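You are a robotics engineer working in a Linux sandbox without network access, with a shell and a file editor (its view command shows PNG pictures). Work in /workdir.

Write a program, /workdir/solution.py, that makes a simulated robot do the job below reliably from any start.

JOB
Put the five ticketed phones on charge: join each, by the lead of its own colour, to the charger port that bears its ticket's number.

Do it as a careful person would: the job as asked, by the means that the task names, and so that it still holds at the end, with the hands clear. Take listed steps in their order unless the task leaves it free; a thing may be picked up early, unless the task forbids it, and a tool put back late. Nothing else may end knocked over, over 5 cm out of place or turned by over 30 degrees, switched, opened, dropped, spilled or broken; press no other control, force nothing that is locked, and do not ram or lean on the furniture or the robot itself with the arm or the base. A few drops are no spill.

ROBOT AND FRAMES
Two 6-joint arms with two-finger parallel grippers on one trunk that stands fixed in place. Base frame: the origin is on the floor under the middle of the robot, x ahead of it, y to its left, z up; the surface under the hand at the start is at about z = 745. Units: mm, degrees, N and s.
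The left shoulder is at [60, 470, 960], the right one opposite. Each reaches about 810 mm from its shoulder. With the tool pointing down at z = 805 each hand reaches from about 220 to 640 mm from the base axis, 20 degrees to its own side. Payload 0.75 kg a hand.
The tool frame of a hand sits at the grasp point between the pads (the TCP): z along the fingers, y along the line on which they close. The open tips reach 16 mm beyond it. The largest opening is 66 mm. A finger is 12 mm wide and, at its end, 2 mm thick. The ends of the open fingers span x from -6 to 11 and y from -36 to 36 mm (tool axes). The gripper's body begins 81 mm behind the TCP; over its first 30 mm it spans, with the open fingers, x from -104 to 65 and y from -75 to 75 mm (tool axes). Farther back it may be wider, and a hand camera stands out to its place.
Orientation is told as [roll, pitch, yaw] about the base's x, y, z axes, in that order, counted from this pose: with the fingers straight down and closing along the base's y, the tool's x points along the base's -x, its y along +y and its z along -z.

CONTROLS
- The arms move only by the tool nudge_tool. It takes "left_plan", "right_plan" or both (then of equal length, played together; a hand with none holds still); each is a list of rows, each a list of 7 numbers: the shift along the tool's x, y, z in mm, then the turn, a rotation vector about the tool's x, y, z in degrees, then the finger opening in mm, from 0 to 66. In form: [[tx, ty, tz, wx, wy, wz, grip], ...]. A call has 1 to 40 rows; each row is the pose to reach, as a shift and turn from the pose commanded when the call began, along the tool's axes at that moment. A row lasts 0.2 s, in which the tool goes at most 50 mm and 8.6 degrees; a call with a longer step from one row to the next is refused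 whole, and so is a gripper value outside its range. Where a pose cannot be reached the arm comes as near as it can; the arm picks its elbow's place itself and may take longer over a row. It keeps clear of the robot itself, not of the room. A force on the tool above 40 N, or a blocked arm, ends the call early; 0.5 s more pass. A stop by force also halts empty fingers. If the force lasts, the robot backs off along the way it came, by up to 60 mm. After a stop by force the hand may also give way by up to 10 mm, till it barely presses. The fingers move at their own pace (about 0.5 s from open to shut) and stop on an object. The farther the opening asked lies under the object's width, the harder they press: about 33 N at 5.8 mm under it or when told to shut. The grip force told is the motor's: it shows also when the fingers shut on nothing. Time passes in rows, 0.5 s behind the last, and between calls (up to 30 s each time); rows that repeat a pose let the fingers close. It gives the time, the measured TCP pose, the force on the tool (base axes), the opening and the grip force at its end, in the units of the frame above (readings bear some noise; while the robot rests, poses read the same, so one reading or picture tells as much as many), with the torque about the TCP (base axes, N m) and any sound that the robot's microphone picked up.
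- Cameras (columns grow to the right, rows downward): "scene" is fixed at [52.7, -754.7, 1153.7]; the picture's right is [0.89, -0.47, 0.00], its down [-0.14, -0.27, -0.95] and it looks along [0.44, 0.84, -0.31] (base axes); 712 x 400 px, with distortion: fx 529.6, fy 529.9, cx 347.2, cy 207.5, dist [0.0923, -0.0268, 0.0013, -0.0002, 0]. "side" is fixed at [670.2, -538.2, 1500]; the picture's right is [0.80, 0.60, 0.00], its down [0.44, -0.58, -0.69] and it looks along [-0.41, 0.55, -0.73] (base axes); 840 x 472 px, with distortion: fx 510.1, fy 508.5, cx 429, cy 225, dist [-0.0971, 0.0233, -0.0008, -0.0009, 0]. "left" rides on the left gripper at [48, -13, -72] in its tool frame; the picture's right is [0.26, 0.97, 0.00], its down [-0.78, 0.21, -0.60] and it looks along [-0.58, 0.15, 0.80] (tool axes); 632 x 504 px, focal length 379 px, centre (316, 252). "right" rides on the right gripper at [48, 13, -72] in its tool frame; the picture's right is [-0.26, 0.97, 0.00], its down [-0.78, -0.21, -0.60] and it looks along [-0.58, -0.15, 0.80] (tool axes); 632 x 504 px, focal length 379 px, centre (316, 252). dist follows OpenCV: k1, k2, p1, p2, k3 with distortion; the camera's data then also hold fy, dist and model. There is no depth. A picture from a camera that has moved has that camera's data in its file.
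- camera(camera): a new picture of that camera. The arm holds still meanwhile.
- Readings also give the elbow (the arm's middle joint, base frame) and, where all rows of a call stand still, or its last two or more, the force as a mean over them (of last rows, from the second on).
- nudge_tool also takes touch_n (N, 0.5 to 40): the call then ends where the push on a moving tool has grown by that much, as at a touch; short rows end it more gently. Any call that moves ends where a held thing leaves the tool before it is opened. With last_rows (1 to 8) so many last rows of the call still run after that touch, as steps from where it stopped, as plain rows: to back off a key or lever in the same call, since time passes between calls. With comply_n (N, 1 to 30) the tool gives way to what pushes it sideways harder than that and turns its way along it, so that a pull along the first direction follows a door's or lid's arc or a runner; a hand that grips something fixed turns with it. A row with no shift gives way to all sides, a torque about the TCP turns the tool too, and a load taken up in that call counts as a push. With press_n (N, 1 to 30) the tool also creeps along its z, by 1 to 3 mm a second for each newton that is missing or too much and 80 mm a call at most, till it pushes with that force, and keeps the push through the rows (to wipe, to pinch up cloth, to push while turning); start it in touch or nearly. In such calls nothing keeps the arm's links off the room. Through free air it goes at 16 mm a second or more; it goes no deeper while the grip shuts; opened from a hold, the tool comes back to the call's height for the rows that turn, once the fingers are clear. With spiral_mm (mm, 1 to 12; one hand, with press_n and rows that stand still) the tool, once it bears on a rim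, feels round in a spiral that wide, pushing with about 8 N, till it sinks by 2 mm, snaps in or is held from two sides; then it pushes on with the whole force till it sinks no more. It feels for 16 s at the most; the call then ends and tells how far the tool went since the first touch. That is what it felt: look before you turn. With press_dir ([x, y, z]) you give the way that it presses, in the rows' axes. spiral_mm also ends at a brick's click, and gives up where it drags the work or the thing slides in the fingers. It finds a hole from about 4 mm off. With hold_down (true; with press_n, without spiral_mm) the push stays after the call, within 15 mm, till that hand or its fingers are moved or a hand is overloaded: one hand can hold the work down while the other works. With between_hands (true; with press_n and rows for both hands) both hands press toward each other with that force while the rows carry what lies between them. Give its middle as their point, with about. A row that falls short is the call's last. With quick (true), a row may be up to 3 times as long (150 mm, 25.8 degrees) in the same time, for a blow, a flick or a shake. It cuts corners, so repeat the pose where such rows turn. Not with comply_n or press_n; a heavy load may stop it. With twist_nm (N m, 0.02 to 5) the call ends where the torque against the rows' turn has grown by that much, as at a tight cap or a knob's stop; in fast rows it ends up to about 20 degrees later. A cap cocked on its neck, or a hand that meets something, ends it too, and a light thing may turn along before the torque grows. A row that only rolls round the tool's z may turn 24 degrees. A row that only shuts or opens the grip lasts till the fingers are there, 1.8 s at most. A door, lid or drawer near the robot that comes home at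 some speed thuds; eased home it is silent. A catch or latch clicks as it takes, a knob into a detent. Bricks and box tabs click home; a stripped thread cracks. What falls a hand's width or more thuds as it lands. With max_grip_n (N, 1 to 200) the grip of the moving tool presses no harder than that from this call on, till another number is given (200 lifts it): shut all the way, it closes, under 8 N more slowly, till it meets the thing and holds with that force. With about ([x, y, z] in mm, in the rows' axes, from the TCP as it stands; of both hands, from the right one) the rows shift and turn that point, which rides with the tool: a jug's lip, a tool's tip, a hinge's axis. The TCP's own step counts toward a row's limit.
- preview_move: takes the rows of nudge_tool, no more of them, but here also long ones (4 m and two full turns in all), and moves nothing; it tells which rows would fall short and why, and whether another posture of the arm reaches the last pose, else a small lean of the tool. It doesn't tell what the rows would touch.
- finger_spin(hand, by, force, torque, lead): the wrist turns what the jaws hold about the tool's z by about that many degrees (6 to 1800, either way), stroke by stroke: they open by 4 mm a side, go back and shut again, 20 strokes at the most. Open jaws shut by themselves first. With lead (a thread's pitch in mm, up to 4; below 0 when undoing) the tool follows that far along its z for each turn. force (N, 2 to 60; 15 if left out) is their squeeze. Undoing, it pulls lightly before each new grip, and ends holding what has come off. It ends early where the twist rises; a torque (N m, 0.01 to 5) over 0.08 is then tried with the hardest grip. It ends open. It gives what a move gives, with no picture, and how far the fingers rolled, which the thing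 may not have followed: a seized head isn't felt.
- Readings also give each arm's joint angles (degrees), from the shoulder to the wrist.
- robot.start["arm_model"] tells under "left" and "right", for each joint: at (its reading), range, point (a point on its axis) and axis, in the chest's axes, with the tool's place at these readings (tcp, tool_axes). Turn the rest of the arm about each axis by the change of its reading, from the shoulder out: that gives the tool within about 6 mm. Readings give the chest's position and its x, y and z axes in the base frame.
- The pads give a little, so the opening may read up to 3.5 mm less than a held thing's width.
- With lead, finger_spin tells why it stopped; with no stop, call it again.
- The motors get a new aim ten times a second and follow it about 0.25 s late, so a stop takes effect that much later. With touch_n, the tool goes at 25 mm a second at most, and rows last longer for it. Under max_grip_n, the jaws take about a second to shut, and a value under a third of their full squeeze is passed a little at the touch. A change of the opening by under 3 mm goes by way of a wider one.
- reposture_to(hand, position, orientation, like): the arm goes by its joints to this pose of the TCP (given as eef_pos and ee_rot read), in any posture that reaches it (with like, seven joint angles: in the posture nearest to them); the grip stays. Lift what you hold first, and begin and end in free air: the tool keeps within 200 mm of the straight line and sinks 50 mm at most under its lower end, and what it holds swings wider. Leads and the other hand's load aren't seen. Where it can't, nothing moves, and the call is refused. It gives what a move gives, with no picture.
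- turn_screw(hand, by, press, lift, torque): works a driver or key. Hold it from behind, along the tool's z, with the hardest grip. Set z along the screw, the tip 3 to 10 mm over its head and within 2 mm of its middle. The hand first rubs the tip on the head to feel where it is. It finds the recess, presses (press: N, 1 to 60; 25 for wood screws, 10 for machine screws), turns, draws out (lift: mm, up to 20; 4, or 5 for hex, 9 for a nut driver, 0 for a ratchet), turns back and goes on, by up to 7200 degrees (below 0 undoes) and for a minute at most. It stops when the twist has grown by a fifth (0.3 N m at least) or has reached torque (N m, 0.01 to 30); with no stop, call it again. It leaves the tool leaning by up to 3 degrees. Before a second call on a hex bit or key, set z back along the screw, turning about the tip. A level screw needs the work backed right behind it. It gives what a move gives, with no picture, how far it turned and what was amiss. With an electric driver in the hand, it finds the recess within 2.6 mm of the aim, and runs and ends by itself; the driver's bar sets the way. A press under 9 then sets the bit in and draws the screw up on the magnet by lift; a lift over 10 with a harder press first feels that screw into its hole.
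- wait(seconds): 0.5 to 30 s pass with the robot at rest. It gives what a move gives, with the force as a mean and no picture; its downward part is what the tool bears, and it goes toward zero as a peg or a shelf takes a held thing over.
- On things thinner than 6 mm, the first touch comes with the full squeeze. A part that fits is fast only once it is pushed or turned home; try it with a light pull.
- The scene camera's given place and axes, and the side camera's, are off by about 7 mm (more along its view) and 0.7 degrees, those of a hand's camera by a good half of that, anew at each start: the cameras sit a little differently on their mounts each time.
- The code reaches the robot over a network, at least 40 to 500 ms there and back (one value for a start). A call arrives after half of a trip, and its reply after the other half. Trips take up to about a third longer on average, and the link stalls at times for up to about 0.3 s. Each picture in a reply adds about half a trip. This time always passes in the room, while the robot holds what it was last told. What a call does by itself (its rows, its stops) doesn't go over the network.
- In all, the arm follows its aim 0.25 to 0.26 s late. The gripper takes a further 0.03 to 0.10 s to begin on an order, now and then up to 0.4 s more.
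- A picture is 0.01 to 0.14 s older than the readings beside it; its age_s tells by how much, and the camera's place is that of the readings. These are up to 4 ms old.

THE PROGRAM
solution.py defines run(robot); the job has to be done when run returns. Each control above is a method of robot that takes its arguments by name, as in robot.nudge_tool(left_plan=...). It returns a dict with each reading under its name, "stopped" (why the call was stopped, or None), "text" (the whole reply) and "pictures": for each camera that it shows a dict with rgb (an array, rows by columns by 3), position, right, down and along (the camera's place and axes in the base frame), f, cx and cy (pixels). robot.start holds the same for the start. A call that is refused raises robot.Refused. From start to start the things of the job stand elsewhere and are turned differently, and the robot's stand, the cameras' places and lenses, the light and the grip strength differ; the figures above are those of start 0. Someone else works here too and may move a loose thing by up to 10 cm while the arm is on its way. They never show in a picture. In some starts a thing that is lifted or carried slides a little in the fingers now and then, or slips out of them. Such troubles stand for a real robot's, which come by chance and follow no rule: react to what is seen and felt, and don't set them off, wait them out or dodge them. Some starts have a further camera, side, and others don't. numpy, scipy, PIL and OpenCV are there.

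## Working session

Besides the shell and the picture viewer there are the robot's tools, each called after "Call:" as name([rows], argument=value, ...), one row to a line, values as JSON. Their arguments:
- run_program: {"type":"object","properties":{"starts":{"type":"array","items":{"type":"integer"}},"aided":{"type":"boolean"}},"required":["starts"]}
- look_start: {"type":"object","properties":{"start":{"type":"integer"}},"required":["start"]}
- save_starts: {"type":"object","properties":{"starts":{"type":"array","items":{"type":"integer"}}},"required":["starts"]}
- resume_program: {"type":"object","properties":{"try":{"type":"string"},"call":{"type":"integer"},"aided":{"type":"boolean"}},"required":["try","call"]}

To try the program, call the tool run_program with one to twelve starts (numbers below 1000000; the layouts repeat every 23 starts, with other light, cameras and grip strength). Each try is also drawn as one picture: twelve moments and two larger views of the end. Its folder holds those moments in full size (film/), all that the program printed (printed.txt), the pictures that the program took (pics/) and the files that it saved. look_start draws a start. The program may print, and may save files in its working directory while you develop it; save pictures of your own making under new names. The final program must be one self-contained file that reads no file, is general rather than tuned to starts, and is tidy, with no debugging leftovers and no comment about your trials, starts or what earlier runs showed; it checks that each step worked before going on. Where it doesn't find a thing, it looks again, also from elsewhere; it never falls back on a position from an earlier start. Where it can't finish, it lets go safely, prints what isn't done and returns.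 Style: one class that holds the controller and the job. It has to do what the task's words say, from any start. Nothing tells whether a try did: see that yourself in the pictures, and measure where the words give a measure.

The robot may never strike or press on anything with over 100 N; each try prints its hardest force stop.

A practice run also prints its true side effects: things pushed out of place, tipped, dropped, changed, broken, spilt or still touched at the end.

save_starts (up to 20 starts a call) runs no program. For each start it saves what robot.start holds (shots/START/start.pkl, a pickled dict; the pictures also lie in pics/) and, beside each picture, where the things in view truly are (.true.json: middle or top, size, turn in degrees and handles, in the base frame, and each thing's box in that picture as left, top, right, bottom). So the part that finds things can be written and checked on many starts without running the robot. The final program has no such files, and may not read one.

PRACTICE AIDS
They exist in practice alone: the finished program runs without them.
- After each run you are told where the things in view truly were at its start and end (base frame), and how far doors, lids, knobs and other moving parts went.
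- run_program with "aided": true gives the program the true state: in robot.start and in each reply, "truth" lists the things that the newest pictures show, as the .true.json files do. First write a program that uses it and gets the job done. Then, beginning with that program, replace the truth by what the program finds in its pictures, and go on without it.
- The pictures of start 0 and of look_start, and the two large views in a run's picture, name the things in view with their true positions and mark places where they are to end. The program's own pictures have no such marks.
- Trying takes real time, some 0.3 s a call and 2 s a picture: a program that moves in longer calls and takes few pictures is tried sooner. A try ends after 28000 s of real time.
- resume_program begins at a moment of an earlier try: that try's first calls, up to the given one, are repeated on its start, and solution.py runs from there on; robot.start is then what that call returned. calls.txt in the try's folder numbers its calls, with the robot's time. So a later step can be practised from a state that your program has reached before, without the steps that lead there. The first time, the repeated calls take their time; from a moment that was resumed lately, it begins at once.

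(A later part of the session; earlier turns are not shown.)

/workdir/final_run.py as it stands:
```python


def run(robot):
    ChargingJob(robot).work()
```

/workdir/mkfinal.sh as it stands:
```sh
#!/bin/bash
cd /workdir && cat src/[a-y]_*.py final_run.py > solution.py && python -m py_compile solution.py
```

```bash
cd /workdir && sed -n 361,704p src/e_job.py
```

```text
        if not grip.on_body:
            view = self.look(arm)
            self.chart(view)
            if self.draped(arm, view, plug.lead, grid(range(10, 17), (-1, 0, 1), (14,))):
                raise RuntimeError("the fingers closed on another lead")
        arm.held, plug.in_hand = plug, inverse(goal) @ plug.pose

    def pick(self, arm, plug, grip):
        """Takes a loose plug, draws it back from under whatever lies across it, and lifts it."""
        self.grasp(arm, plug, grip)
        here, back = self.tool(arm), (footing(plug)[0] @ grip.pose)[:3, :3] @ grip.draw
        self.move(arm, shifted(here, back * 0.25 + (0, 0, 5)), shifted(here, back * 0.9 + (0, 0, 14)),
                  shifted(here, back + (0, 0, FIRST_LIFT)), stride=10)

    @staticmethod
    def judge_width(arm, plug, grip):
        """Checks by the opening of the shut fingers that they hold what they should."""
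        width, (_, *section) = arm.width + PAD_GIVE, plug.size.body
        if grip.on_body and not plug.partner.seated and abs(width - plug.partner.size.body[1]) < 0.7:
            plug.pose, plug.partner.pose = plug.partner.pose, plug.pose
            raise RuntimeError("the fingers closed on the other end of its lead")
        least, most = (section[1] - 1.3, np.hypot(*section) + 0.8) if grip.on_body else (1.5, 2.3 * CABLE)
        if width < least:
            plug.mistakes.append(plug.pose)
        if not least < width < most:
            raise RuntimeError("the fingers did not close on it alone")

    def lay_down(self, arm, nearby):
        """Lays the held plug on a clear place: nearby, or else within reach of the hand that plugs it in."""
        plug = arm.held
        for held_at in laying_poses(plug, arm.width + 12):
            spot = self.free_spot(arm, plug, held_at, (self.tool(arm) @ plug.in_hand)[:2, 3] if nearby else None)
            if spot is not None:
                break
        else:
            raise RuntimeError("there is no room to lay it down")
        self.travel(arm, shifted(spot @ held_at, (0, 0, 14)))
        self.move(arm, spot @ held_at, stride=4)
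        plug.pose, plug.seen, plug.mistakes = spot, False, []
        plug.spots.append(spot[:2, 3])
        self.let_go(arm)

    def put_back(self, arm):
        """Lowers a plug that was just lifted straight down, so that what hangs on it is not dragged along."""
        plug = arm.held
        self.move(arm, shifted(self.tool(arm), (0, 0, 3 - FIRST_LIFT)), stride=8)
        plug.pose, plug.seen = self.tool(arm) @ plug.in_hand, False
        self.let_go(arm, 8)

    def let_go(self, arm, spare=12):
        """Opens the fingers by that much if they are shut, and draws them up and back."""
        if arm.grip == 0:
            self.set_grip(arm, min(arm.width + spare, 66))
        arm.held, here = None, self.tool(arm)
        self.move(arm, *(shifted(here, (0, 0, up) - here[:3, 2] * back) for up, back in ((14, 8), (25, 40))), stride=10)

    def hand_over(self, giver, given, taken, width):
        """Passes the held plug to the other hand, which takes it across that width."""
        plug, taker = giver.held, self.other(giver)
        grip = inverse(given @ plug.in_hand) @ taken
        self.travel(giver, given)
        self.feel_hold(giver)
        goal, taker.parked = self.tool(giver) @ plug.in_hand @ grip, False
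        try:
            self.move(taker, goal @ frame(shift=(0, 0, -40)), grip=width + 16)
            self.look(taker)
            self.move(taker, goal @ frame(shift=(0, 0, -14)), stride=8)
            for before in (14, 0):
                self.settle(taker, goal @ frame(shift=(0, 0, -before)), (1.5, 2, 2, 2))
            self.set_grip(taker, 0)
            if abs(taker.width + PAD_GIVE - width) > 1.5:
                raise RuntimeError("the other hand did not get hold of it")
            giver.held, taker.held = None, plug
            plug.in_hand = inverse(grip) @ frame((np.pi * round(roll_of(grip) / np.pi), 0, 0))
        finally:
            idle = taker if giver.held else giver
            self.set_grip(idle, min(idle.width + 10, 66))
            self.move(idle, self.tool(idle) @ frame(shift=(0, 0, -45)), stride=10)
            self.park(idle)
        self.feel_hold(taker)

    def feel_hold(self, arm):
        """Looks how the plug sits between the fingers; where the picture does not tell, their opening has to."""
        if not self.sight_held_plug(arm, self.look(arm)) and arm.width + PAD_GIVE < arm.held.size.body[2] - 1.5:
            raise RuntimeError("it slipped out of the fingers")

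    def check_hold(self, arm):
        """Looks whether the plug still sits between the fingers as it must to go into its hole."""
        if not self.sight_held_plug(arm, self.look(arm)) or not fit_to_plug_in(arm.held):
            raise RuntimeError("it is not held as it should be")

    def nose(self, arm):
        """Where the tip of the held plug's nose is."""
        return carry(self.tool(arm), nose_tip(arm.held))

    def line_up(self, arm, mouth, gaps):
        """Brings the tip of the plug's nose before a place at the mouth of its hole, in ever shorter steps."""
        plug = arm.held
        for gap in gaps:
            self.move(arm, seat_of(plug, gap) @ inverse(plug.in_hand), stride=6)
            self.check_hold(arm)
        for _ in range(8):
            at = self.nose(arm)
            if at[0] > -3.5 and np.abs(at[1:] - mouth).max() < 0.6:
                break
            self.trim(arm, nose_tip(plug), (min(0.5 * at[0], -2), *mouth))

    def feed(self, arm, mouth):
        """Feeds the nose forward in short steps and pushes the harder, the more it is held up; True if it snaps in.

        Each joint is sent beyond its place by what it yields under the push, so that the push stays straight.
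        """
        wrist, way, lag = arm.command[3:], np.zeros(3), np.zeros(2)
        push, depth, inside, self.snapped = 0.0, -np.inf, False, False
        for count in range(36):
            at, shift = self.leverage(arm, nose_tip(arm.held))
            if not inside and at[0] > ENTERED:
                inside, mouth = True, at[1:]
            gained, depth = at[0] - depth, at[0]
            if gained < 0.4:
                push += 2.5 if inside else 2 if depth > -1.5 else 0.7
            hardest = np.interp(depth, (0, ENTERED), (PUSH_FEELING, PUSH_HOME))
            if self.snapped or push > hardest or np.linalg.norm(arm.force) > 30 or astray(arm.held, at):
                break
            miss = mouth - at[1:]
            if inside:
                miss -= np.clip(miss, -0.4, 0.4)
            step = np.linalg.solve(shift[:, :3], np.r_[1.0, miss])
            way = np.where(np.abs(step) > SMALLEST_STEP, np.sign(step), way)
            lag = np.clip(lag + 0.8 * miss * (count > 0), -7, 7)
            step += np.linalg.solve(shift[:, :3], np.r_[0, lag])
            sag, friction = self.softness(arm, arm.joints)
            command = np.r_[(arm.joints + sag)[:3] + step + way * (friction[:3] - 0.08 * DEG), wrist]
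            self.send(arm, [command + push * shift[0] / STIFFNESS])
        slack = np.r_[(arm.joints + self.softness(arm, arm.joints)[0])[:3], wrist]
        self.send(arm, [(arm.command + slack) / 2, slack])
        return self.snapped and depth > ENTERED

    def push_in(self, arm, mouth, must_snap):
        """Feeds the held plug into its hole, and lets it go if it is heard to snap in or else seen to be home."""
        plug = arm.held
        plug.seated = self.feed(arm, mouth)
        if not plug.seated:
            self.check_hold(arm)
            tip = self.nose(arm)
            if tip[0] > ENTERED and astray(plug, tip):
                raise RuntimeError("it slid past its hole")
            plug.seated = tip[0] > plug.size.nose[0] - 1 and not must_snap
        if plug.seated:
            self.let_go(arm, plug.size.spare)

    def plug_in(self, arm):
        """Feels the held plug into its hole; if it goes into the charger without a snap, it is tried once more."""
        plug = arm.held
        for attempt, aside in enumerate(FEELING):
            mouth = np.add((plug.hole, HOLE_HEIGHT), aside)
            self.line_up(arm, mouth, (24, 13) if self.nose(arm)[0] < -13 else (13,))
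            self.push_in(arm, mouth, must_snap=not attempt and plug.kind == "large")
            if plug.seated:
                return
        raise RuntimeError("it did not go into its hole")

    def press_home(self, plug):
        """Takes hold of a plug that stands out of its hole, sets it straight and pushes it in."""
        lying, width, height = footing(plug)
        for arm, (lean, *_) in itertools.product(self.nearer_arms(plug.hole), REAR_STANCES):
            grip = SimpleNamespace(pose=grip_on(height, lean, 15), opening=width + plug.size.spare,
                                   parting=height + 5, on_body=True)
            if self.ease(arm, lying @ grip.pose, SCANT) > 8:
                break
        else:
            raise RuntimeError("no hand reaches it")
        self.grasp(arm, plug, grip)
        self.check_hold(arm)
        self.move(arm, seat_of(plug, -self.nose(arm)[0]) @ inverse(plug.in_hand))
        self.push_in(arm, np.array([plug.hole, HOLE_HEIGHT]), must_snap=False)
        if not plug.seated:
            self.plug_in(arm)
        plug.ways.append("pressed")

    def advance(self, plug):
        """Takes a plug into its hole, or else to a place from where that can be done."""
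        if self.hangs_in_hole(plug):
            return self.press_home(plug)
        self.find(plug)
        leg = self.choose_leg(plug)
        arm, grip = leg.arm, leg.grip
        if grip.on_body and leg.way == "laid down":
            spot = self.free_spot(arm, plug, shifted(grip.pose, (0, 0, 4)))
            if spot is not None:
                self.look_down((-150, spot[1, 3]), WIDE_LOOK, (arm, self.other(arm)))
        plug.ways.append(leg.way)
        self.pick(arm, plug, grip)
        if not grip.on_body:
            return self.put_back(arm) if grip.behind > LOOSE_END else self.lay_down(arm, nearby=True)
        view = self.look(arm)
        seen = self.sight_held_plug(arm, view)
        self.chart(view)
        body = carry(plug.in_hand, grid(range(-20, 0, 2), range(-4, 5, 2), (0, 3)))
        if self.draped(arm, view, plug.lead, body) or not (seen or abs(arm.width + PAD_GIVE - plug.size.body[1]) < 1):
            self.put_back(arm)
            raise RuntimeError("something else came up with it")
        for _ in range(4 * seen):
            nearer = arm is self.nearer_arms(plug.hole)[0]
            least = 3 if nearer or leg.way == "direct" else 15
            if fit_to_plug_in(plug) and self.ease_at_hole(arm, plug, inverse(plug.in_hand)) > least:
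                self.travel(arm, shifted(seat_of(plug, 28) @ inverse(plug.in_hand), (0, 0, 15)))
                return self.plug_in(arm)
            poses = self.plan_pass(arm, nearer)
            if poses is None:
                break
            self.hand_over(arm, *poses, plug.size.body[1 + nearer])
            arm = self.other(arm)
        self.lay_down(arm, nearby=leg.way == "direct")

    def recover(self, arm):
        """Brings a hand that was at work back to a safe state, empty and above the table."""
        plug, here = arm.held, self.tool(arm)
        if plug:
            below = (min(here[0, 3], -20), here[1, 3], 0)
            plug.pose, plug.seen = frame((0, 0, heading(here @ plug.in_hand)), below), False
            with contextlib.suppress(*self.troubles):
                if plug.kind == "large" or self.nose(arm)[0] < 1.5 or astray(plug, self.nose(arm)):
                    self.move(arm, shifted(here, (-15 * (here[0, 3] > -60), 0, 1)), stride=5)
                    if arm.width > 0.8:
                        return self.lay_down(arm, nearby=True)
        if plug or here[2, 3] < TRAVEL_HEIGHT - 15:
            with contextlib.suppress(*self.troubles):
                self.let_go(arm, 8)

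    # ------------------------------------------------------------------ the job

    def push_phone(self, arm, plug, front, opening):
        """Pushes a phone along its bay with a finger on each side of its plug, while that takes little force.

        A phone whose front has dropped onto the table is pushed there, until it tips back by itself.
        """
        x, y, z = front[:3, 3]
        stop = (-2, plug.hole, 37) if z > 30 else (max(x + 10, -50), plug.hole, 5)
        way = np.linspace((x - 18, y, stop[2]), stop, int((stop[0] - x) / 15) + 3)
        lean = REAR_LEAN if self.ease(arm, hand_pose(way[0], pitch=REAR_LEAN), SCANT) > 20 else -22
        poses = [hand_pose(tips, pitch=lean) @ frame(shift=-TIPS) for tips in way]
        self.travel(arm, shifted(poses[0], (0, 0, 15)), grip=opening)
        for pose in poses:
            if np.linalg.norm(arm.force) < 14:
                self.move(arm, pose, stride=5)
        self.move(arm, shifted(self.tool(arm), (-25, 0, 25)), stride=8)

    def restore_phone(self, plug):
        """Looks whether a small plug has drawn its phone out of the bay, and if so pushes it back."""
        arms = self.nearer_arms(plug.hole)
        for offset, opening in zip(((0, 0), (-50, 0), (0, 30), (-50, -30)) * 2, (44, 44, 30, 58, 44, 36, 52, 44)):
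            view = self.look_down((-50, plug.hole), WIDE_LOOK, arms, offset)
            front = view and self.sight_phone(view, plug)
            if front is not None:
                if front[0, 3] > -8:
                    return
                self.push_phone(arms[0], plug, front, opening)
        print(f"The phone in bay {plug.lead.number + 1} was not seen to lie in its place.")

    def looks_at_hole(self, plug):
        """Looks at a plug's hole from one place after another, and yields what each picture shows of the plug."""
        arm = self.nearer_arms(plug.hole)[0]
        for back, height, pitch in ((-70, 150, -5), (-60, 115, -5), (-85, 105, -20)):
            goal = hand_pose((back, plug.hole, height), pitch=pitch)
            if self.ease(arm, goal, SCANT):
                self.travel(arm, goal, grip=66)
                view = self.look(arm)
                self.chart(view)
                yield self.sight_seat(view, plug)

    def hangs_in_hole(self, plug):
        """Looks whether a plug that was last near its hole has its nose in it, and if so notes its pose."""
        for seat in self.looks_at_hole(plug) if apart(plug.pose, seat_of(plug)) < 55 else ():
            if seat.presence < -0.5:
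                break
            if seat.clear:
                plug.pose, plug.seen = seat.pose, False
                return True
        return False

    def is_home(self, plug):
        """Looks whether a plug still sits fully in its hole; where other leads hide it, its snap is trusted.

        A taut lead holds even a latched plug a little way out. That is borne if no pop was heard, and the more
        readily, the more often the plug has been pressed home.
        """
        evidence = 0
        for seat in self.looks_at_hole(plug):
            if seat.clear:
                return seat.gap < (1.6 if self.popped else 2.4) + 1.2 * plug.ways.count("pressed")
            evidence += seat.presence
        return evidence > -0.7

    def inspect(self, thoroughly):
        """Sees to the phones that hang on a lead, and perhaps looks at every plug that is taken to be in its hole."""
        self.views, seated = [], sorted((plug for plug in self.plugs if plug.seated), key=lambda plug: plug.hole)
        for plug in seated:
            if plug.kind == "small":
                self.restore_phone(plug)
            if thoroughly and not self.is_home(plug):
                plug.seated, plug.seen, plug.pose = False, False, frame(shift=(-50, plug.hole, 0))
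        self.popped = self.popped and not thoroughly

    def succeeds(self, subject, step, *arguments):
        """Tries a step; if it fails, tells why and brings both hands to a safe state."""
        try:
            step(*arguments)
            return True
        except self.troubles as trouble:
            print(f"Setback with {subject}: {trouble}")
        for arm in self.arms:
            self.recover(arm)
            with contextlib.suppress(*self.troubles):
                self.park(arm)
        return False

    def take_turn(self, plug):
        """Gets a plug one step on; looks the work over if it is not in yet, all seem to be, or one came out."""
        plug.turns += 1
        if not self.succeeds(plug.name, self.advance, plug):
            plug.setbacks += 1
        thoroughly = self.popped or all(each.seated for each in self.plugs)
        for _ in range(3 * (thoroughly or not plug.seated)):
            if self.succeeds("looking the work over", self.inspect, thoroughly or self.popped):
                break

    def work(self):
        try:
            self.survey()
            order = self.working_order()
            for _ in range(MOST_TURNS):
                loose = [plug for plug in order if not plug.seated]
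                if not loose or self.time > PATIENCE:
                    break
                self.take_turn(min(loose, key=lambda plug: plug.turns // TURNS_IN_A_ROW))
        except self.troubles as trouble:
            print("Not done: the phones are not on charge, as", trouble)
        for arm in self.arms:
            with contextlib.suppress(*self.troubles):
                self.park(arm)
        for plug in self.plugs:
            if not plug.seated:
                print(f"Not done: {plug.name} is not plugged in.")
```

```bash
cd /workdir && ./mkfinal.sh && wc -l solution.py && awk 'length>120' solution.py | wc -l && grep -n -i -E "truth|open\(|pickle|imwrite|debug|TODO|\bos\b|\bsys\b|aided|earlier|trial" solution.py; python - <<'E'
import ast,re
src=open('/workdir/solution.py').read()
t=ast.parse(src)
names=[]
for n in t.body:
    if isinstance(n,ast.FunctionDef): names.append(n.name)
    if isinstance(n,ast.Assign):
        for x in ast.walk(n.targets[0]):
            if isinstance(x,ast.Name): names.append(x.id)
    if isinstance(n,ast.ClassDef):
        names+= [m.name for m in n.body if isinstance(m,ast.FunctionDef)]
print("unused:",[n for n in names if len(re.findall(r'\b'+n+r'\b',src))<2])
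print("classes:",[n.name for n in t.body if isinstance(n,ast.ClassDef)])
E
python -m pyflakes solution.py 2>&1 | head; md5sum solution.py; cp solution.py tmp/final_028.py; df -h /workdir | tail -1
```

```text
1892 solution.py
0
unused: ['__init__']
classes: ['ChargingJob']
python3.13: No module named pyflakes
e111717cccdd424ce48a6c42cb53335c  solution.py
/dev/vda        252G  4.5G   77G   6% /
```

Call:
run_program(starts=[101,102,103,104,105,106,107,108,109,110,111,112])

```text
start 101: the program ran to its end; ended at 1169 s after 641 calls; force stops 0; side effects: none; picture: runs/028_start101/film.png
truly, at the start (base frame, mm): red lead middle [289.0, -2.0, 747.0]; large red plug middle [387.0, 82.0, 749.0], turned -61.0 degrees; small red plug middle [412.0, 37.0, 749.0], turned -61.0 degrees; yellow lead middle [360.0, -269.0, 747.0]; large yellow plug middle [479.0, -218.0, 749.0], turned -78.0 degrees; small yellow plug middle [489.0, -269.0, 749.0], turned -78.0 degrees; blue lead middle [268.0, 272.0, 747.0]; large blue plug middle [397.0, 289.0, 749.0], turned -94.0 degrees; small blue plug middle [392.0, 237.0, 749.0], turned -94.0 degrees; green lead middle [338.0, 160.0, 747.0]; large green plug middle [465.0, 185.0, 749.0], turned -91.0 degrees; small green plug middle [464.0, 133.0, 749.0], turned -91.0 degrees; purple lead middle [349.0, -46.0, 747.0]; large purple plug middle [463.0, 23.0, 749.0], turned -94.0 degrees; small purple plug middle [460.0, -29.0, 749.0], turned -94.0 degrees; green phone middle [600.0, -165.0, 785.0], turned -90.0 degrees
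truly, at the end (base frame, mm): red lead middle [438.0, 150.0, 765.0]; large red plug middle [516.0, 25.0, 785.0], turned -94.0 degrees; small red plug middle [516.0, 274.0, 785.0], turned -87.0 degrees; yellow lead middle [443.0, 83.0, 781.0]; large yellow plug middle [516.0, 117.0, 785.0], turned 91.0 degrees; small yellow plug middle [514.0, 184.0, 785.0], turned 95.0 degrees; blue lead middle [391.0, -44.0, 772.0]; large blue plug middle [516.0, -8.0, 785.0], turned -88.0 degrees; small blue plug middle [515.0, -76.0, 785.0], turned 89.0 degrees; green lead middle [440.0, -16.0, 771.0]; large green plug middle [515.0, 86.0, 785.0], turned -90.0 degrees; small green plug middle [516.0, -164.0, 785.0], turned -93.0 degrees; purple lead middle [418.0, -97.0, 769.0]; large purple plug middle [516.0, 55.0, 785.0], turned -91.0 degrees; small purple plug middle [515.0, -253.0, 785.0], turned -96.0 degrees; stained battery middle [390.0, -480.0, 761.0], turned -90.0 degrees
Setback with the small plug for bay 3: the left hand was stopped: stopped in row 9 (left hand): the held thing left the tool; the commanded pose is now the measured one

start 102: the program ran to its end; ended at 878 s after 525 calls; force stops 0; side effects: none; picture: runs/028_start102/film.png
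truly, at the start (base frame, mm): red lead middle [299.0, 95.0, 747.0]; large red plug middle [385.0, 192.0, 749.0], turned -53.0 degrees; small red plug middle [416.0, 150.0, 749.0], turned -53.0 degrees; yellow lead middle [348.0, -207.0, 747.0]; large yellow plug middle [465.0, -151.0, 749.0], turned -76.0 degrees; small yellow plug middle [477.0, -202.0, 749.0], turned -76.0 degrees; blue lead middle [335.0, 452.0, 747.0]; large blue plug middle [462.0, 424.0, 749.0], turned -114.0 degrees; small blue plug middle [440.0, 376.0, 749.0], turned -114.0 degrees; green lead middle [341.0, 333.0, 747.0]; large green plug middle [467.0, 304.0, 749.0], turned -115.0 degrees; small green plug middle [445.0, 257.0, 749.0], turned -115.0 degrees; purple lead middle [314.0, -69.0, 747.0]; large purple plug middle [424.0, -2.0, 749.0], turned -70.0 degrees; small purple plug middle [442.0, -51.0, 749.0], turned -70.0 degrees; red phone middle [600.0, 375.0, 785.0], turned -90.0 degrees
truly, at the end (base frame, mm): red lead middle [437.0, 238.0, 767.0]; large red plug middle [516.0, 124.0, 785.0], turned -90.0 degrees; small red plug middle [516.0, 374.0, 785.0], turned -87.0 degrees; yellow lead middle [402.0, 237.0, 768.0]; large yellow plug middle [516.0, 217.0, 785.0], turned 90.0 degrees; small yellow plug middle [515.0, 284.0, 785.0], turned 93.0 degrees; blue lead middle [391.0, 51.0, 764.0]; large blue plug middle [516.0, 92.0, 785.0], turned -89.0 degrees; small blue plug middle [515.0, 25.0, 784.0], turned -90.0 degrees; green lead middle [431.0, 94.0, 764.0]; large green plug middle [515.0, 186.0, 784.0], turned -91.0 degrees; small green plug middle [516.0, -64.0, 785.0], turned 86.0 degrees; purple lead middle [418.0, -1.0, 765.0]; large purple plug middle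 [516.0, 154.0, 785.0], turned -89.0 degrees; small purple plug middle [515.0, -154.0, 784.0], turned -93.0 degrees; stained battery middle [390.0, -380.0, 761.0], turned -90.0 degrees
Setback with the small plug for bay 5: something else came up with it

start 103: the program ran to its end; ended at 1035 s after 603 calls; force stops 0; side effects: none; picture: runs/028_start103/film.png
truly, at the start (base frame, mm): red lead middle [308.0, 61.0, 747.0]; large red plug middle [430.0, 21.0, 749.0], turned -120.0 degrees; small red plug middle [404.0, -24.0, 749.0], turned -120.0 degrees; yellow lead middle [345.0, -309.0, 747.0]; large yellow plug middle [443.0, -224.0, 749.0], turned -61.0 degrees; small yellow plug middle [468.0, -270.0, 749.0], turned -61.0 degrees; blue lead middle [331.0, 281.0, 748.0]; large blue plug middle [457.0, 316.0, 749.0], turned -85.0 degrees; small blue plug middle [458.0, 264.0, 749.0], turned -85.0 degrees; green lead middle [284.0, 206.0, 748.0]; large green plug middle [407.0, 210.0, 749.0], turned -101.0 degrees; small green plug middle [409.0, 159.0, 749.0], turned -100.0 degrees; purple lead middle [348.0, -61.0, 747.0]; large purple plug middle [473.0, -93.0, 749.0], turned -116.0 degrees; small purple plug middle [450.0, -140.0, 749.0], turned -116.0 degrees; blue phone middle [600.0, -75.0, 785.0], turned -90.0 degrees
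truly, at the end (base frame, mm): red lead middle [442.0, 148.0, 769.0]; large red plug middle [516.0, 24.0, 785.0], turned -92.0 degrees; small red plug middle [516.0, 274.0, 785.0], turned -89.0 degrees; yellow lead middle [398.0, 147.0, 765.0]; large yellow plug middle [515.0, 117.0, 785.0], turned -89.0 degrees; small yellow plug middle [515.0, 185.0, 785.0], turned 91.0 degrees; blue lead middle [428.0, -22.0, 766.0]; large blue plug middle [516.0, -7.0, 785.0], turned 91.0 degrees; small blue plug middle [516.0, -75.0, 785.0], turned -90.0 degrees; green lead middle [442.0, -36.0, 765.0]; large green plug middle [516.0, 85.0, 785.0], turned 93.0 degrees; small green plug middle [516.0, -164.0, 785.0], turned 88.0 degrees; purple lead middle [429.0, -90.0, 757.0]; large purple plug middle [515.0, 54.0, 785.0], turned 92.0 degrees; small purple plug middle [516.0, -253.0, 784.0], turned -97.0 degrees; stained battery middle [390.0, -480.0, 761.0], turned -90.0 degrees

start 104: the program ran to its end; ended at 868 s after 599 calls; force stops 0; side effects: none; picture: runs/028_start104/film.png
truly, at the start (base frame, mm): red lead middle [347.0, -48.0, 747.0]; large red plug middle [466.0, 0.0, 749.0], turned -80.0 degrees; small red plug middle [476.0, -51.0, 749.0], turned -80.0 degrees; yellow lead middle [349.0, -353.0, 747.0]; large yellow plug middle [451.0, -272.0, 749.0], turned -63.0 degrees; small yellow plug middle [474.0, -319.0, 749.0], turned -63.0 degrees; blue lead middle [327.0, 217.0, 748.0]; large blue plug middle [428.0, 294.0, 749.0], turned -70.0 degrees; small blue plug middle [454.0, 249.0, 749.0], turned -67.0 degrees; green lead middle [318.0, 171.0, 748.0]; large green plug middle [446.0, 151.0, 749.0], turned -110.0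 degrees; small green plug middle [427.0, 103.0, 749.0], turned -110.0 degrees; purple lead middle [343.0, -156.0, 747.0]; large purple plug middle [471.0, -134.0, 749.0], turned -92.0 degrees; small purple plug middle [469.0, -185.0, 749.0], turned -92.0 degrees; yellow phone middle [600.0, 135.0, 785.0], turned -90.0 degrees
truly, at the end (base frame, mm): red lead middle [435.0, 81.0, 764.0]; large red plug middle [516.0, -26.0, 784.0], turned -91.0 degrees; small red plug middle [516.0, 223.0, 785.0], turned -85.0 degrees; yellow lead middle [426.0, 46.0, 767.0]; large yellow plug middle [516.0, 67.0, 785.0], turned 89.0 degrees; small yellow plug middle [516.0, 134.0, 785.0], turned 93.0 degrees; blue lead middle [445.0, -61.0, 778.0]; large blue plug middle [516.0, -57.0, 785.0], turned -91.0 degrees; small blue plug middle [516.0, -126.0, 785.0], turned 90.0 degrees; green lead middle [426.0, -61.0, 766.0]; large green plug middle [516.0, 36.0, 785.0], turned -91.0 degrees; small green plug middle [516.0, -214.0, 785.0], turned 87.0 degrees; purple lead middle [419.0, -151.0, 763.0]; large purple plug middle [516.0, 5.0, 785.0], turned -89.0 degrees; small purple plug middle [516.0, -305.0, 785.0], turned -92.0 degrees; stained battery middle [390.0, -530.0, 761.0], turned -90.0 degrees

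start 105: the program ran to its end; ended at 954 s after 620 calls; force stops 0; side effects: none; picture: runs/028_start105/film.png
truly, at the start (base frame, mm): red lead middle [287.0, -28.0, 747.0]; large red plug middle [410.0, 11.0, 749.0], turned -84.0 degrees; small red plug middle [415.0, -41.0, 749.0], turned -84.0 degrees; yellow lead middle [359.0, -286.0, 747.0]; large yellow plug middle [441.0, -186.0, 749.0], turned -51.0 degrees; small yellow plug middle [474.0, -226.0, 749.0], turned -51.0 degrees; blue lead middle [271.0, 198.0, 747.0]; large blue plug middle [385.0, 260.0, 749.0], turned -73.0 degrees; small blue plug middle [399.0, 210.0, 749.0], turned -73.0 degrees; green lead middle [271.0, 107.0, 747.0]; large green plug middle [394.0, 145.0, 749.0], turned -84.0 degrees; small green plug middle [399.0, 93.0, 749.0], turned -84.0 degrees; purple lead middle [334.0, -127.0, 747.0]; large purple plug middle [456.0, -83.0, 749.0], turned -82.0 degrees; small purple plug middle [463.0, -135.0, 749.0], turned -82.0 degrees; green phone middle [600.0, -165.0, 785.0], turned -90.0 degrees
truly, at the end (base frame, mm): red lead middle [440.0, 150.0, 765.0]; large red plug middle [516.0, 24.0, 785.0], turned -91.0 degrees; small red plug middle [515.0, 274.0, 785.0], turned -87.0 degrees; yellow lead middle [404.0, 134.0, 768.0]; large yellow plug middle [516.0, 117.0, 785.0], turned 90.0 degrees; small yellow plug middle [516.0, 184.0, 785.0], turned 92.0 degrees; blue lead middle [392.0, -39.0, 768.0]; large blue plug middle [515.0, -7.0, 785.0], turned -90.0 degrees; small blue plug middle [515.0, -75.0, 784.0], turned 89.0 degrees; green lead middle [406.0, -40.0, 763.0]; large green plug middle [516.0, 86.0, 785.0], turned -89.0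 degrees; small green plug middle [516.0, -166.0, 785.0], turned -91.0 degrees; purple lead middle [434.0, -91.0, 759.0]; large purple plug middle [516.0, 55.0, 785.0], turned 91.0 degrees; small purple plug middle [516.0, -254.0, 785.0], turned -91.0 degrees; stained battery middle [390.0, -480.0, 761.0], turned -90.0 degrees

start 106: the program ran to its end; ended at 1056 s after 554 calls; force stops 0; side effects: none; picture: runs/028_start106/film.png
truly, at the start (base frame, mm): red lead middle [295.0, -5.0, 747.0]; large red plug middle [424.0, 9.0, 749.0], turned -96.0 degrees; small red plug middle [418.0, -43.0, 749.0], turned -96.0 degrees; yellow lead middle [295.0, -313.0, 747.0]; large yellow plug middle [386.0, -221.0, 749.0], turned -56.0 degrees; small yellow plug middle [415.0, -264.0, 749.0], turned -56.0 degrees; blue lead middle [281.0, 351.0, 747.0]; large blue plug middle [407.0, 320.0, 749.0], turned -115.0 degrees; small blue plug middle [384.0, 273.0, 749.0], turned -115.0 degrees; green lead middle [318.0, 243.0, 747.0]; large green plug middle [444.0, 218.0, 749.0], turned -113.0 degrees; small green plug middle [424.0, 170.0, 749.0], turned -113.0 degrees; purple lead middle [326.0, -104.0, 747.0]; large purple plug middle [453.0, -129.0, 749.0], turned -113.0 degrees; small purple plug middle [433.0, -177.0, 749.0], turned -113.0 degrees; yellow phone middle [600.0, 185.0, 785.0], turned -90.0 degrees
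truly, at the end (base frame, mm): red lead middle [436.0, 137.0, 765.0]; large red plug middle [516.0, 24.0, 785.0], turned -92.0 degrees; small red plug middle [516.0, 274.0, 785.0], turned -89.0 degrees; yellow lead middle [402.0, 142.0, 769.0]; large yellow plug middle [516.0, 117.0, 785.0], turned 90.0 degrees; small yellow plug middle [516.0, 185.0, 785.0], turned 91.0 degrees; blue lead middle [392.0, -38.0, 769.0]; large blue plug middle [516.0, -7.0, 784.0], turned -89.0 degrees; small blue plug middle [516.0, -74.0, 785.0], turned 89.0 degrees; green lead middle [427.0, -8.0, 763.0]; large green plug middle [515.0, 87.0, 784.0], turned -93.0 degrees; small green plug middle [516.0, -164.0, 785.0], turned 88.0 degrees; purple lead middle [419.0, -100.0, 764.0]; large purple plug middle [516.0, 55.0, 785.0], turned -89.0 degrees; small purple plug middle [516.0, -254.0, 785.0], turned -92.0 degrees; stained battery middle [390.0, -480.0, 761.0], turned -90.0 degrees

start 107: the program ran to its end; ended at 1100 s after 639 calls; force stops 0; side effects: none; picture: runs/028_start107/film.png
truly, at the start (base frame, mm): red lead middle [311.0, 44.0, 747.0]; large red plug middle [410.0, 127.0, 749.0], turned -61.0 degrees; small red plug middle [433.0, 81.0, 749.0], turned -65.0 degrees; yellow lead middle [336.0, -78.0, 749.0]; large yellow plug middle [462.0, -110.0, 749.0], turned -121.0 degrees; small yellow plug middle [437.0, -157.0, 749.0], turned -111.0 degrees; blue lead middle [312.0, 369.0, 747.0]; large blue plug middle [439.0, 397.0, 749.0], turned -89.0 degrees; small blue plug middle [439.0, 345.0, 749.0], turned -89.0 degrees; green lead middle [296.0, 257.0, 747.0]; large green plug middle [425.0, 265.0, 749.0], turned -98.0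 degrees; small green plug middle [417.0, 214.0, 749.0], turned -98.0 degrees; purple lead middle [314.0, -65.0, 748.0]; large purple plug middle [422.0, 2.0, 749.0], turned -71.0 degrees; small purple plug middle [443.0, -44.0, 749.0], turned -75.0 degrees; green phone middle [600.0, -65.0, 785.0], turned -90.0 degrees
truly, at the end (base frame, mm): red lead middle [437.0, 236.0, 764.0]; large red plug middle [515.0, 124.0, 784.0], turned -91.0 degrees; small red plug middle [515.0, 373.0, 784.0], turned -84.0 degrees; yellow lead middle [459.0, 170.0, 771.0]; large yellow plug middle [516.0, 216.0, 785.0], turned 91.0 degrees; small yellow plug middle [516.0, 283.0, 785.0], turned -86.0 degrees; blue lead middle [392.0, 50.0, 765.0]; large blue plug middle [516.0, 92.0, 785.0], turned -89.0 degrees; small blue plug middle [516.0, 24.0, 785.0], turned -90.0 degrees; green lead middle [424.0, 93.0, 764.0]; large green plug middle [516.0, 186.0, 785.0], turned -91.0 degrees; small green plug middle [516.0, -64.0, 784.0], turned 86.0 degrees; purple lead middle [471.0, 4.0, 776.0]; large purple plug middle [516.0, 155.0, 785.0], turned -89.0 degrees; small purple plug middle [514.0, -154.0, 785.0], turned -94.0 degrees; stained battery middle [390.0, -380.0, 761.0], turned -90.0 degrees
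Setback with the small plug for bay 1: the other hand did not get hold of it

start 108: the program ran to its end; ended at 1368 s after 783 calls; force stops 0; side effects: none; picture: runs/028_start108/film.png
truly, at the start (base frame, mm): red lead middle [307.0, 34.0, 747.0]; large red plug middle [436.0, 34.0, 749.0], turned -102.0 degrees; small red plug middle [425.0, -17.0, 749.0], turned -102.0 degrees; yellow lead middle [324.0, -169.0, 748.0]; large yellow plug middle [444.0, -212.0, 749.0], turned -118.0 degrees; small yellow plug middle [420.0, -259.0, 749.0], turned -121.0 degrees; blue lead middle [348.0, 356.0, 747.0]; large blue plug middle [477.0, 366.0, 749.0], turned -98.0 degrees; small blue plug middle [470.0, 314.0, 749.0], turned -98.0 degrees; green lead middle [349.0, 155.0, 747.0]; large green plug middle [457.0, 227.0, 749.0], turned -68.0 degrees; small green plug middle [476.0, 179.0, 749.0], turned -68.0 degrees; purple lead middle [295.0, -83.0, 748.0]; large purple plug middle [431.0, -76.0, 749.0], turned -97.0 degrees; small purple plug middle [408.0, -127.0, 749.0], turned -93.0 degrees; green phone middle [600.0, -165.0, 785.0], turned -90.0 degrees
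truly, at the end (base frame, mm): red lead middle [446.0, 128.0, 767.0]; large red plug middle [515.0, 25.0, 784.0], turned -93.0 degrees; small red plug middle [515.0, 274.0, 784.0], turned -83.0 degrees; yellow lead middle [460.0, 77.0, 776.0]; large yellow plug middle [515.0, 117.0, 785.0], turned 90.0 degrees; small yellow plug middle [516.0, 184.0, 785.0], turned 92.0 degrees; blue lead middle [406.0, -70.0, 765.0]; large blue plug middle [516.0, -7.0, 785.0], turned 89.0 degrees; small blue plug middle [516.0, -75.0, 785.0], turned 89.0 degrees; green lead middle [444.0, -41.0, 769.0]; large green plug middle [515.0, 85.0, 785.0], turned -88.0 degrees; small green plug middle [515.0, -164.0, 784.0], turned 86.0 degrees; purple lead middle [471.0, -68.0, 784.0]; large purple plug middle [515.0, 54.0, 785.0], turned -88.0 degrees; small purple plug middle [516.0, -254.0, 785.0], turned -91.0 degrees; stained battery middle [390.0, -480.0, 761.0], turned -90.0 degrees
Setback with the small plug for bay 1: something else came up with it
Setback with the small plug for bay 1: the fingers came down on something
Setback with the small plug for bay 1: the other hand did not get hold of it

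start 109: the program ran to its end; ended at 1042 s after 710 calls; force stops 0; side effects: none; picture: runs/028_start109/film.png
truly, at the start (base frame, mm): red lead middle [343.0, 37.0, 748.0]; large red plug middle [473.0, 42.0, 749.0], turned -100.0 degrees; small red plug middle [462.0, -9.0, 749.0], turned -98.0 degrees; yellow lead middle [332.0, -292.0, 747.0]; large yellow plug middle [458.0, -261.0, 749.0], turned -88.0 degrees; small yellow plug middle [460.0, -313.0, 749.0], turned -88.0 degrees; blue lead middle [377.0, 368.0, 747.0]; large blue plug middle [507.0, 363.0, 749.0], turned -104.0 degrees; small blue plug middle [494.0, 313.0, 749.0], turned -104.0 degrees; green lead middle [309.0, 81.0, 748.0]; large green plug middle [406.0, 166.0, 749.0], turned -58.0 degrees; small green plug middle [431.0, 121.0, 749.0], turned -65.0 degrees; purple lead middle [354.0, -158.0, 747.0]; large purple plug middle [464.0, -90.0, 749.0], turned -70.0 degrees; small purple plug middle [482.0, -140.0, 749.0], turned -70.0 degrees; blue phone middle [600.0, -75.0, 785.0], turned -90.0 degrees
truly, at the end (base frame, mm): red lead middle [442.0, 141.0, 769.0]; large red plug middle [516.0, 24.0, 785.0], turned -93.0 degrees; small red plug middle [517.0, 274.0, 785.0], turned -90.0 degrees; yellow lead middle [402.0, 132.0, 769.0]; large yellow plug middle [516.0, 117.0, 785.0], turned 90.0 degrees; small yellow plug middle [515.0, 185.0, 785.0], turned 91.0 degrees; blue lead middle [393.0, -47.0, 777.0]; large blue plug middle [516.0, -7.0, 785.0], turned 89.0 degrees; small blue plug middle [515.0, -75.0, 785.0], turned -91.0 degrees; green lead middle [436.0, -43.0, 759.0]; large green plug middle [516.0, 86.0, 785.0], turned -88.0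 degrees; small green plug middle [516.0, -164.0, 785.0], turned 90.0 degrees; purple lead middle [425.0, -93.0, 757.0]; large purple plug middle [516.0, 55.0, 785.0], turned 92.0 degrees; small purple plug middle [515.0, -254.0, 784.0], turned -95.0 degrees; stained battery middle [390.0, -480.0, 761.0], turned -90.0 degrees

start 110: the program ran to its end; ended at 1081 s after 626 calls; force stops 0; side effects: none; picture: runs/028_start110/film.png
truly, at the start (base frame, mm): red lead middle [326.0, 166.0, 747.0]; large red plug middle [452.0, 137.0, 749.0], turned -116.0 degrees; small red plug middle [429.0, 90.0, 749.0], turned -116.0 degrees; yellow lead middle [344.0, -211.0, 747.0]; large yellow plug middle [470.0, -181.0, 749.0], turned -88.0 degrees; small yellow plug middle [472.0, -233.0, 749.0], turned -88.0 degrees; blue lead middle [338.0, 353.0, 747.0]; large blue plug middle [462.0, 388.0, 749.0], turned -83.0 degrees; small blue plug middle [467.0, 336.0, 749.0], turned -83.0 degrees; green lead middle [339.0, 252.0, 747.0]; large green plug middle [469.0, 251.0, 749.0], turned -102.0 degrees; small green plug middle [457.0, 200.0, 749.0], turned -104.0 degrees; purple lead middle [352.0, -64.0, 747.0]; large purple plug middle [456.0, 13.0, 749.0], turned -65.0 degrees; small purple plug middle [478.0, -35.0, 749.0], turned -65.0 degrees; blue phone middle [600.0, -25.0, 785.0], turned -90.0 degrees
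truly, at the end (base frame, mm): red lead middle [419.0, 198.0, 775.0]; large red plug middle [516.0, 75.0, 784.0], turned -94.0 degrees; small red plug middle [516.0, 324.0, 785.0], turned -89.0 degrees; yellow lead middle [406.0, 199.0, 773.0]; large yellow plug middle [516.0, 167.0, 785.0], turned 90.0 degrees; small yellow plug middle [516.0, 234.0, 785.0], turned 91.0 degrees; blue lead middle [391.0, 5.0, 764.0]; large blue plug middle [516.0, 42.0, 785.0], turned -89.0 degrees; small blue plug middle [516.0, -25.0, 785.0], turned -90.0 degrees; green lead middle [421.0, 11.0, 760.0]; large green plug middle [515.0, 135.0, 785.0], turned -87.0 degrees; small green plug middle [516.0, -115.0, 785.0], turned 88.0 degrees; purple lead middle [420.0, -43.0, 760.0]; large purple plug middle [516.0, 105.0, 785.0], turned -88.0 degrees; small purple plug middle [516.0, -204.0, 784.0], turned -91.0 degrees; stained battery middle [390.0, -430.0, 761.0], turned -90.0 degrees
Setback with the small plug for bay 4: the other hand did not get hold of it

start 111: the program ran to its end; ended at 1083 s after 692 calls; force stops 0; side effects: none; picture: runs/028_start111/film.png
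truly, at the start (base frame, mm): red lead middle [332.0, 43.0, 749.0]; large red plug middle [459.0, 65.0, 749.0], turned -89.0 degrees; small red plug middle [458.0, 18.0, 749.0], turned -93.0 degrees; yellow lead middle [285.0, -248.0, 747.0]; large yellow plug middle [394.0, -179.0, 749.0], turned -69.0 degrees; small yellow plug middle [413.0, -227.0, 749.0], turned -69.0 degrees; blue lead middle [322.0, 264.0, 747.0]; large blue plug middle [426.0, 340.0, 749.0], turned -66.0 degrees; small blue plug middle [448.0, 293.0, 749.0], turned -66.0 degrees; green lead middle [337.0, 126.0, 748.0]; large green plug middle [445.0, 200.0, 749.0], turned -63.0 degrees; small green plug middle [463.0, 150.0, 749.0], turned -66.0 degrees; purple lead middle [318.0, -6.0, 748.0]; large purple plug middle [440.0, -39.0, 749.0], turned -117.0 degrees; small purple plug middle [420.0, -89.0, 749.0], turned -111.0 degrees; blue phone middle [600.0, -75.0, 785.0], turned -90.0 degrees
truly, at the end (base frame, mm): red lead middle [451.0, 124.0, 774.0]; large red plug middle [516.0, 24.0, 786.0], turned -90.0 degrees; small red plug middle [516.0, 275.0, 785.0], turned -87.0 degrees; yellow lead middle [400.0, 139.0, 771.0]; large yellow plug middle [516.0, 117.0, 785.0], turned 89.0 degrees; small yellow plug middle [516.0, 184.0, 785.0], turned 92.0 degrees; blue lead middle [403.0, -64.0, 764.0]; large blue plug middle [516.0, -7.0, 784.0], turned 88.0 degrees; small blue plug middle [515.0, -75.0, 785.0], turned 88.0 degrees; green lead middle [453.0, 7.0, 777.0]; large green plug middle [515.0, 87.0, 784.0], turned -94.0 degrees; small green plug middle [515.0, -163.0, 785.0], turned 81.0 degrees; purple lead middle [443.0, -64.0, 773.0]; large purple plug middle [515.0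, 55.0, 785.0], turned -91.0 degrees; small purple plug middle [515.0, -253.0, 784.0], turned -97.0 degrees; stained battery middle [390.0, -480.0, 761.0], turned -90.0 degrees
Setback with the small plug for bay 5: the right hand did not get to its place

start 112: the program ran to its end; ended at 1046 s after 632 calls; force stops 0; side effects: none; picture: runs/028_start112/film.png
truly, at the start (base frame, mm): red lead middle [325.0, 11.0, 747.0]; large red plug middle [452.0, 5.0, 750.0], turned -105.0 degrees; small red plug middle [443.0, -47.0, 749.0], turned -102.0 degrees; yellow lead middle [283.0, -288.0, 747.0]; large yellow plug middle [411.0, -265.0, 749.0], turned -91.0 degrees; small yellow plug middle [409.0, -317.0, 749.0], turned -91.0 degrees; blue lead middle [271.0, 152.0, 747.0]; large blue plug middle [363.0, 243.0, 749.0], turned -57.0 degrees; small blue plug middle [392.0, 199.0, 749.0], turned -57.0 degrees; green lead middle [350.0, 20.0, 749.0]; large green plug middle [459.0, 92.0, 749.0], turned -68.0 degrees; small green plug middle [475.0, 43.0, 749.0], turned -71.0 degrees; purple lead middle [357.0, -111.0, 747.0]; large purple plug middle [486.0, -119.0, 749.0], turned -105.0 degrees; small purple plug middle [473.0, -169.0, 749.0], turned -105.0 degrees; green phone middle [600.0, -215.0, 785.0], turned -90.0 degrees
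truly, at the end (base frame, mm): red lead middle [431.0, 68.0, 768.0]; large red plug middle [515.0, -26.0, 785.0], turned -89.0 degrees; small red plug middle [516.0, 224.0, 785.0], turned -89.0 degrees; yellow lead middle [402.0, 81.0, 771.0]; large yellow plug middle [516.0, 67.0, 785.0], turned 89.0 degrees; small yellow plug middle [516.0, 135.0, 785.0], turned 93.0 degrees; blue lead middle [403.0, -112.0, 765.0]; large blue plug middle [516.0, -56.0, 785.0], turned 88.0 degrees; small blue plug middle [515.0, -125.0, 785.0], turned 87.0 degrees; green lead middle [428.0, -56.0, 767.0]; large green plug middle [515.0, 36.0, 785.0], turned -90.0 degrees; small green plug middle [516.0, -214.0, 785.0], turned -92.0 degrees; purple lead middle [421.0, -148.0, 763.0]; large purple plug middle [516.0, 5.0, 785.0], turned 92.0 degrees; small purple plug middle [516.0, -304.0, 785.0], turned -93.0 degrees; stained battery middle [390.0, -530.0, 761.0], turned -90.0 degrees
Setback with the large plug for bay 5: it is not held as it should be
```

View /workdir/runs/028_start107/film.png

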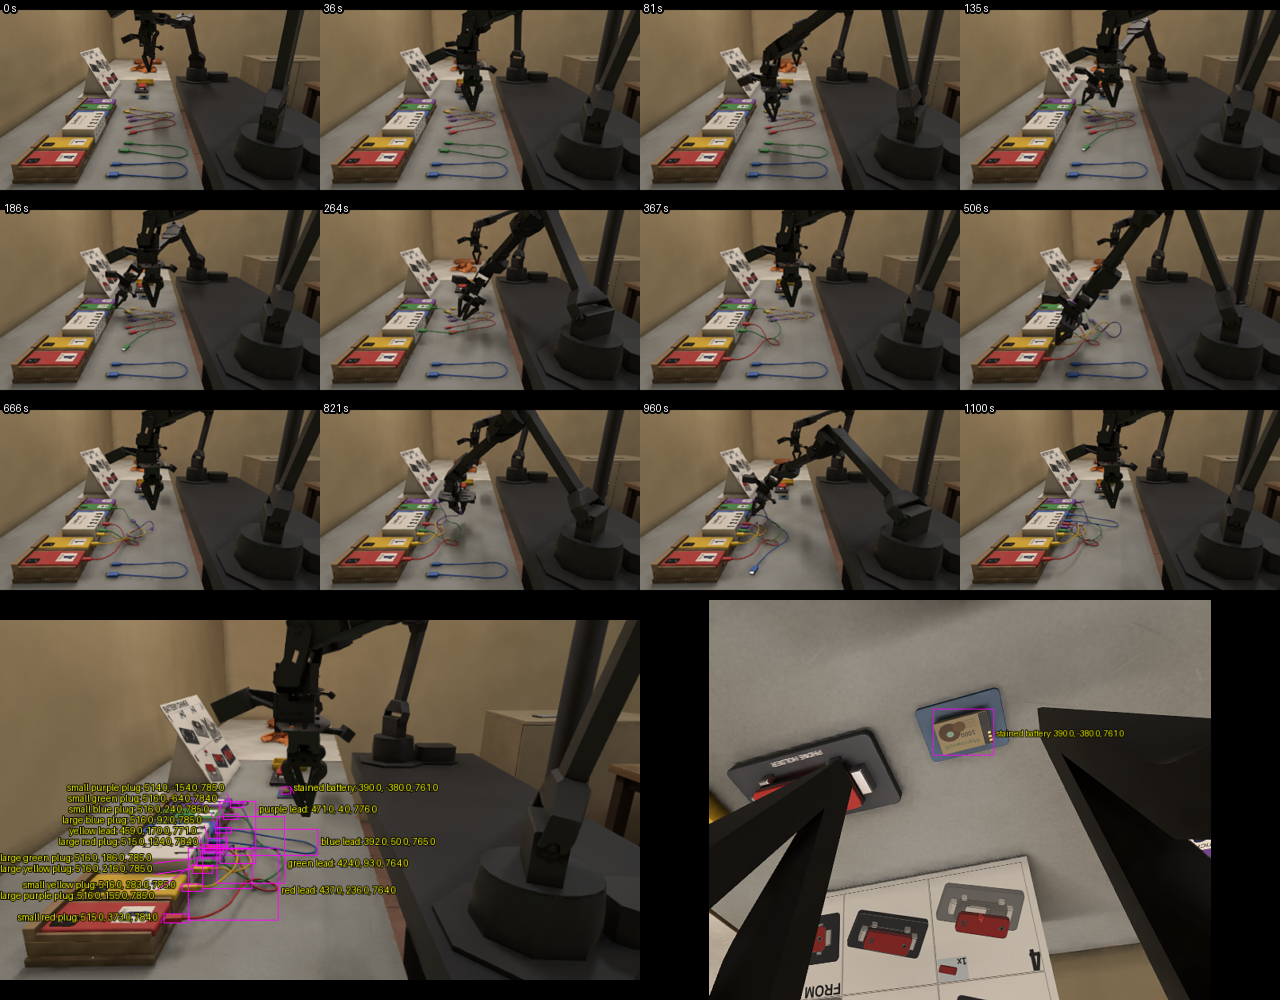

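```bash
cd /workdir && ls runs/028_start107 runs/028_start107/film && ls runs/028_start107/pics | tail -8 && tail -5 runs/028_start107/calls.txt && for d in runs/028_*; do echo "$d snaps $(grep -c snap $d/calls.txt) pops $(grep -c -w pop $d/calls.txt) thud $(grep -c thud $d/calls.txt)"; done
```

```text
runs/028_start107:
calls.txt
film
film.png
pics
printed.txt
solution.py

runs/028_start107/film:
00_0s.png
01_36s.png
02_81s.png
03_135s.png
04_186s.png
05_264s.png
06_367s.png
07_506s.png
08_666s.png
09_821s.png
10_960s.png
11_1100s.png
690_left.json
690_left.png
692_left.json
692_left.png
694_left.json
694_left.png
696_left.json
696_left.png
635 1093.5 s nudge_tool
636 1093.7 s camera
637 1096.0 s nudge_tool
638 1096.3 s camera
639 1100.2 s nudge_tool
runs/028_start101 snaps 0 pops 0 thud 0
runs/028_start102 snaps 0 pops 0 thud 0
runs/028_start103 snaps 0 pops 0 thud 0
runs/028_start104 snaps 0 pops 0 thud 0
runs/028_start105 snaps 0 pops 0 thud 0
runs/028_start106 snaps 0 pops 0 thud 0
runs/028_start107 snaps 0 pops 0 thud 0
runs/028_start108 snaps 0 pops 0 thud 0
runs/028_start109 snaps 0 pops 0 thud 0
runs/028_start110 snaps 0 pops 0 thud 0
runs/028_start111 snaps 0 pops 0 thud 0
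runs/028_start112 snaps 0 pops 0 thud 0
```

```bash
cd /workdir && cat > lastpics.py <<'E'
import sys,glob,cv2,numpy as np
d=sys.argv[1]
fs=sorted(glob.glob(f'runs/{d}/pics/*.png'),key=lambda f:int(f.split('/')[-1].split('_')[0]))[-16:]
ims=[]
for f in fs:
    im=cv2.resize(cv2.imread(f),(474,378)); cv2.putText(im,f.split('/')[-1],(5,18),0,0.6,(0,255,255),2); ims.append(im)
cv2.imwrite('tmp/m.png',np.vstack([np.hstack(ims[i:i+4]) for i in range(0,16,4)]))
E
python lastpics.py 028_start107
```

```text
(no output)
```

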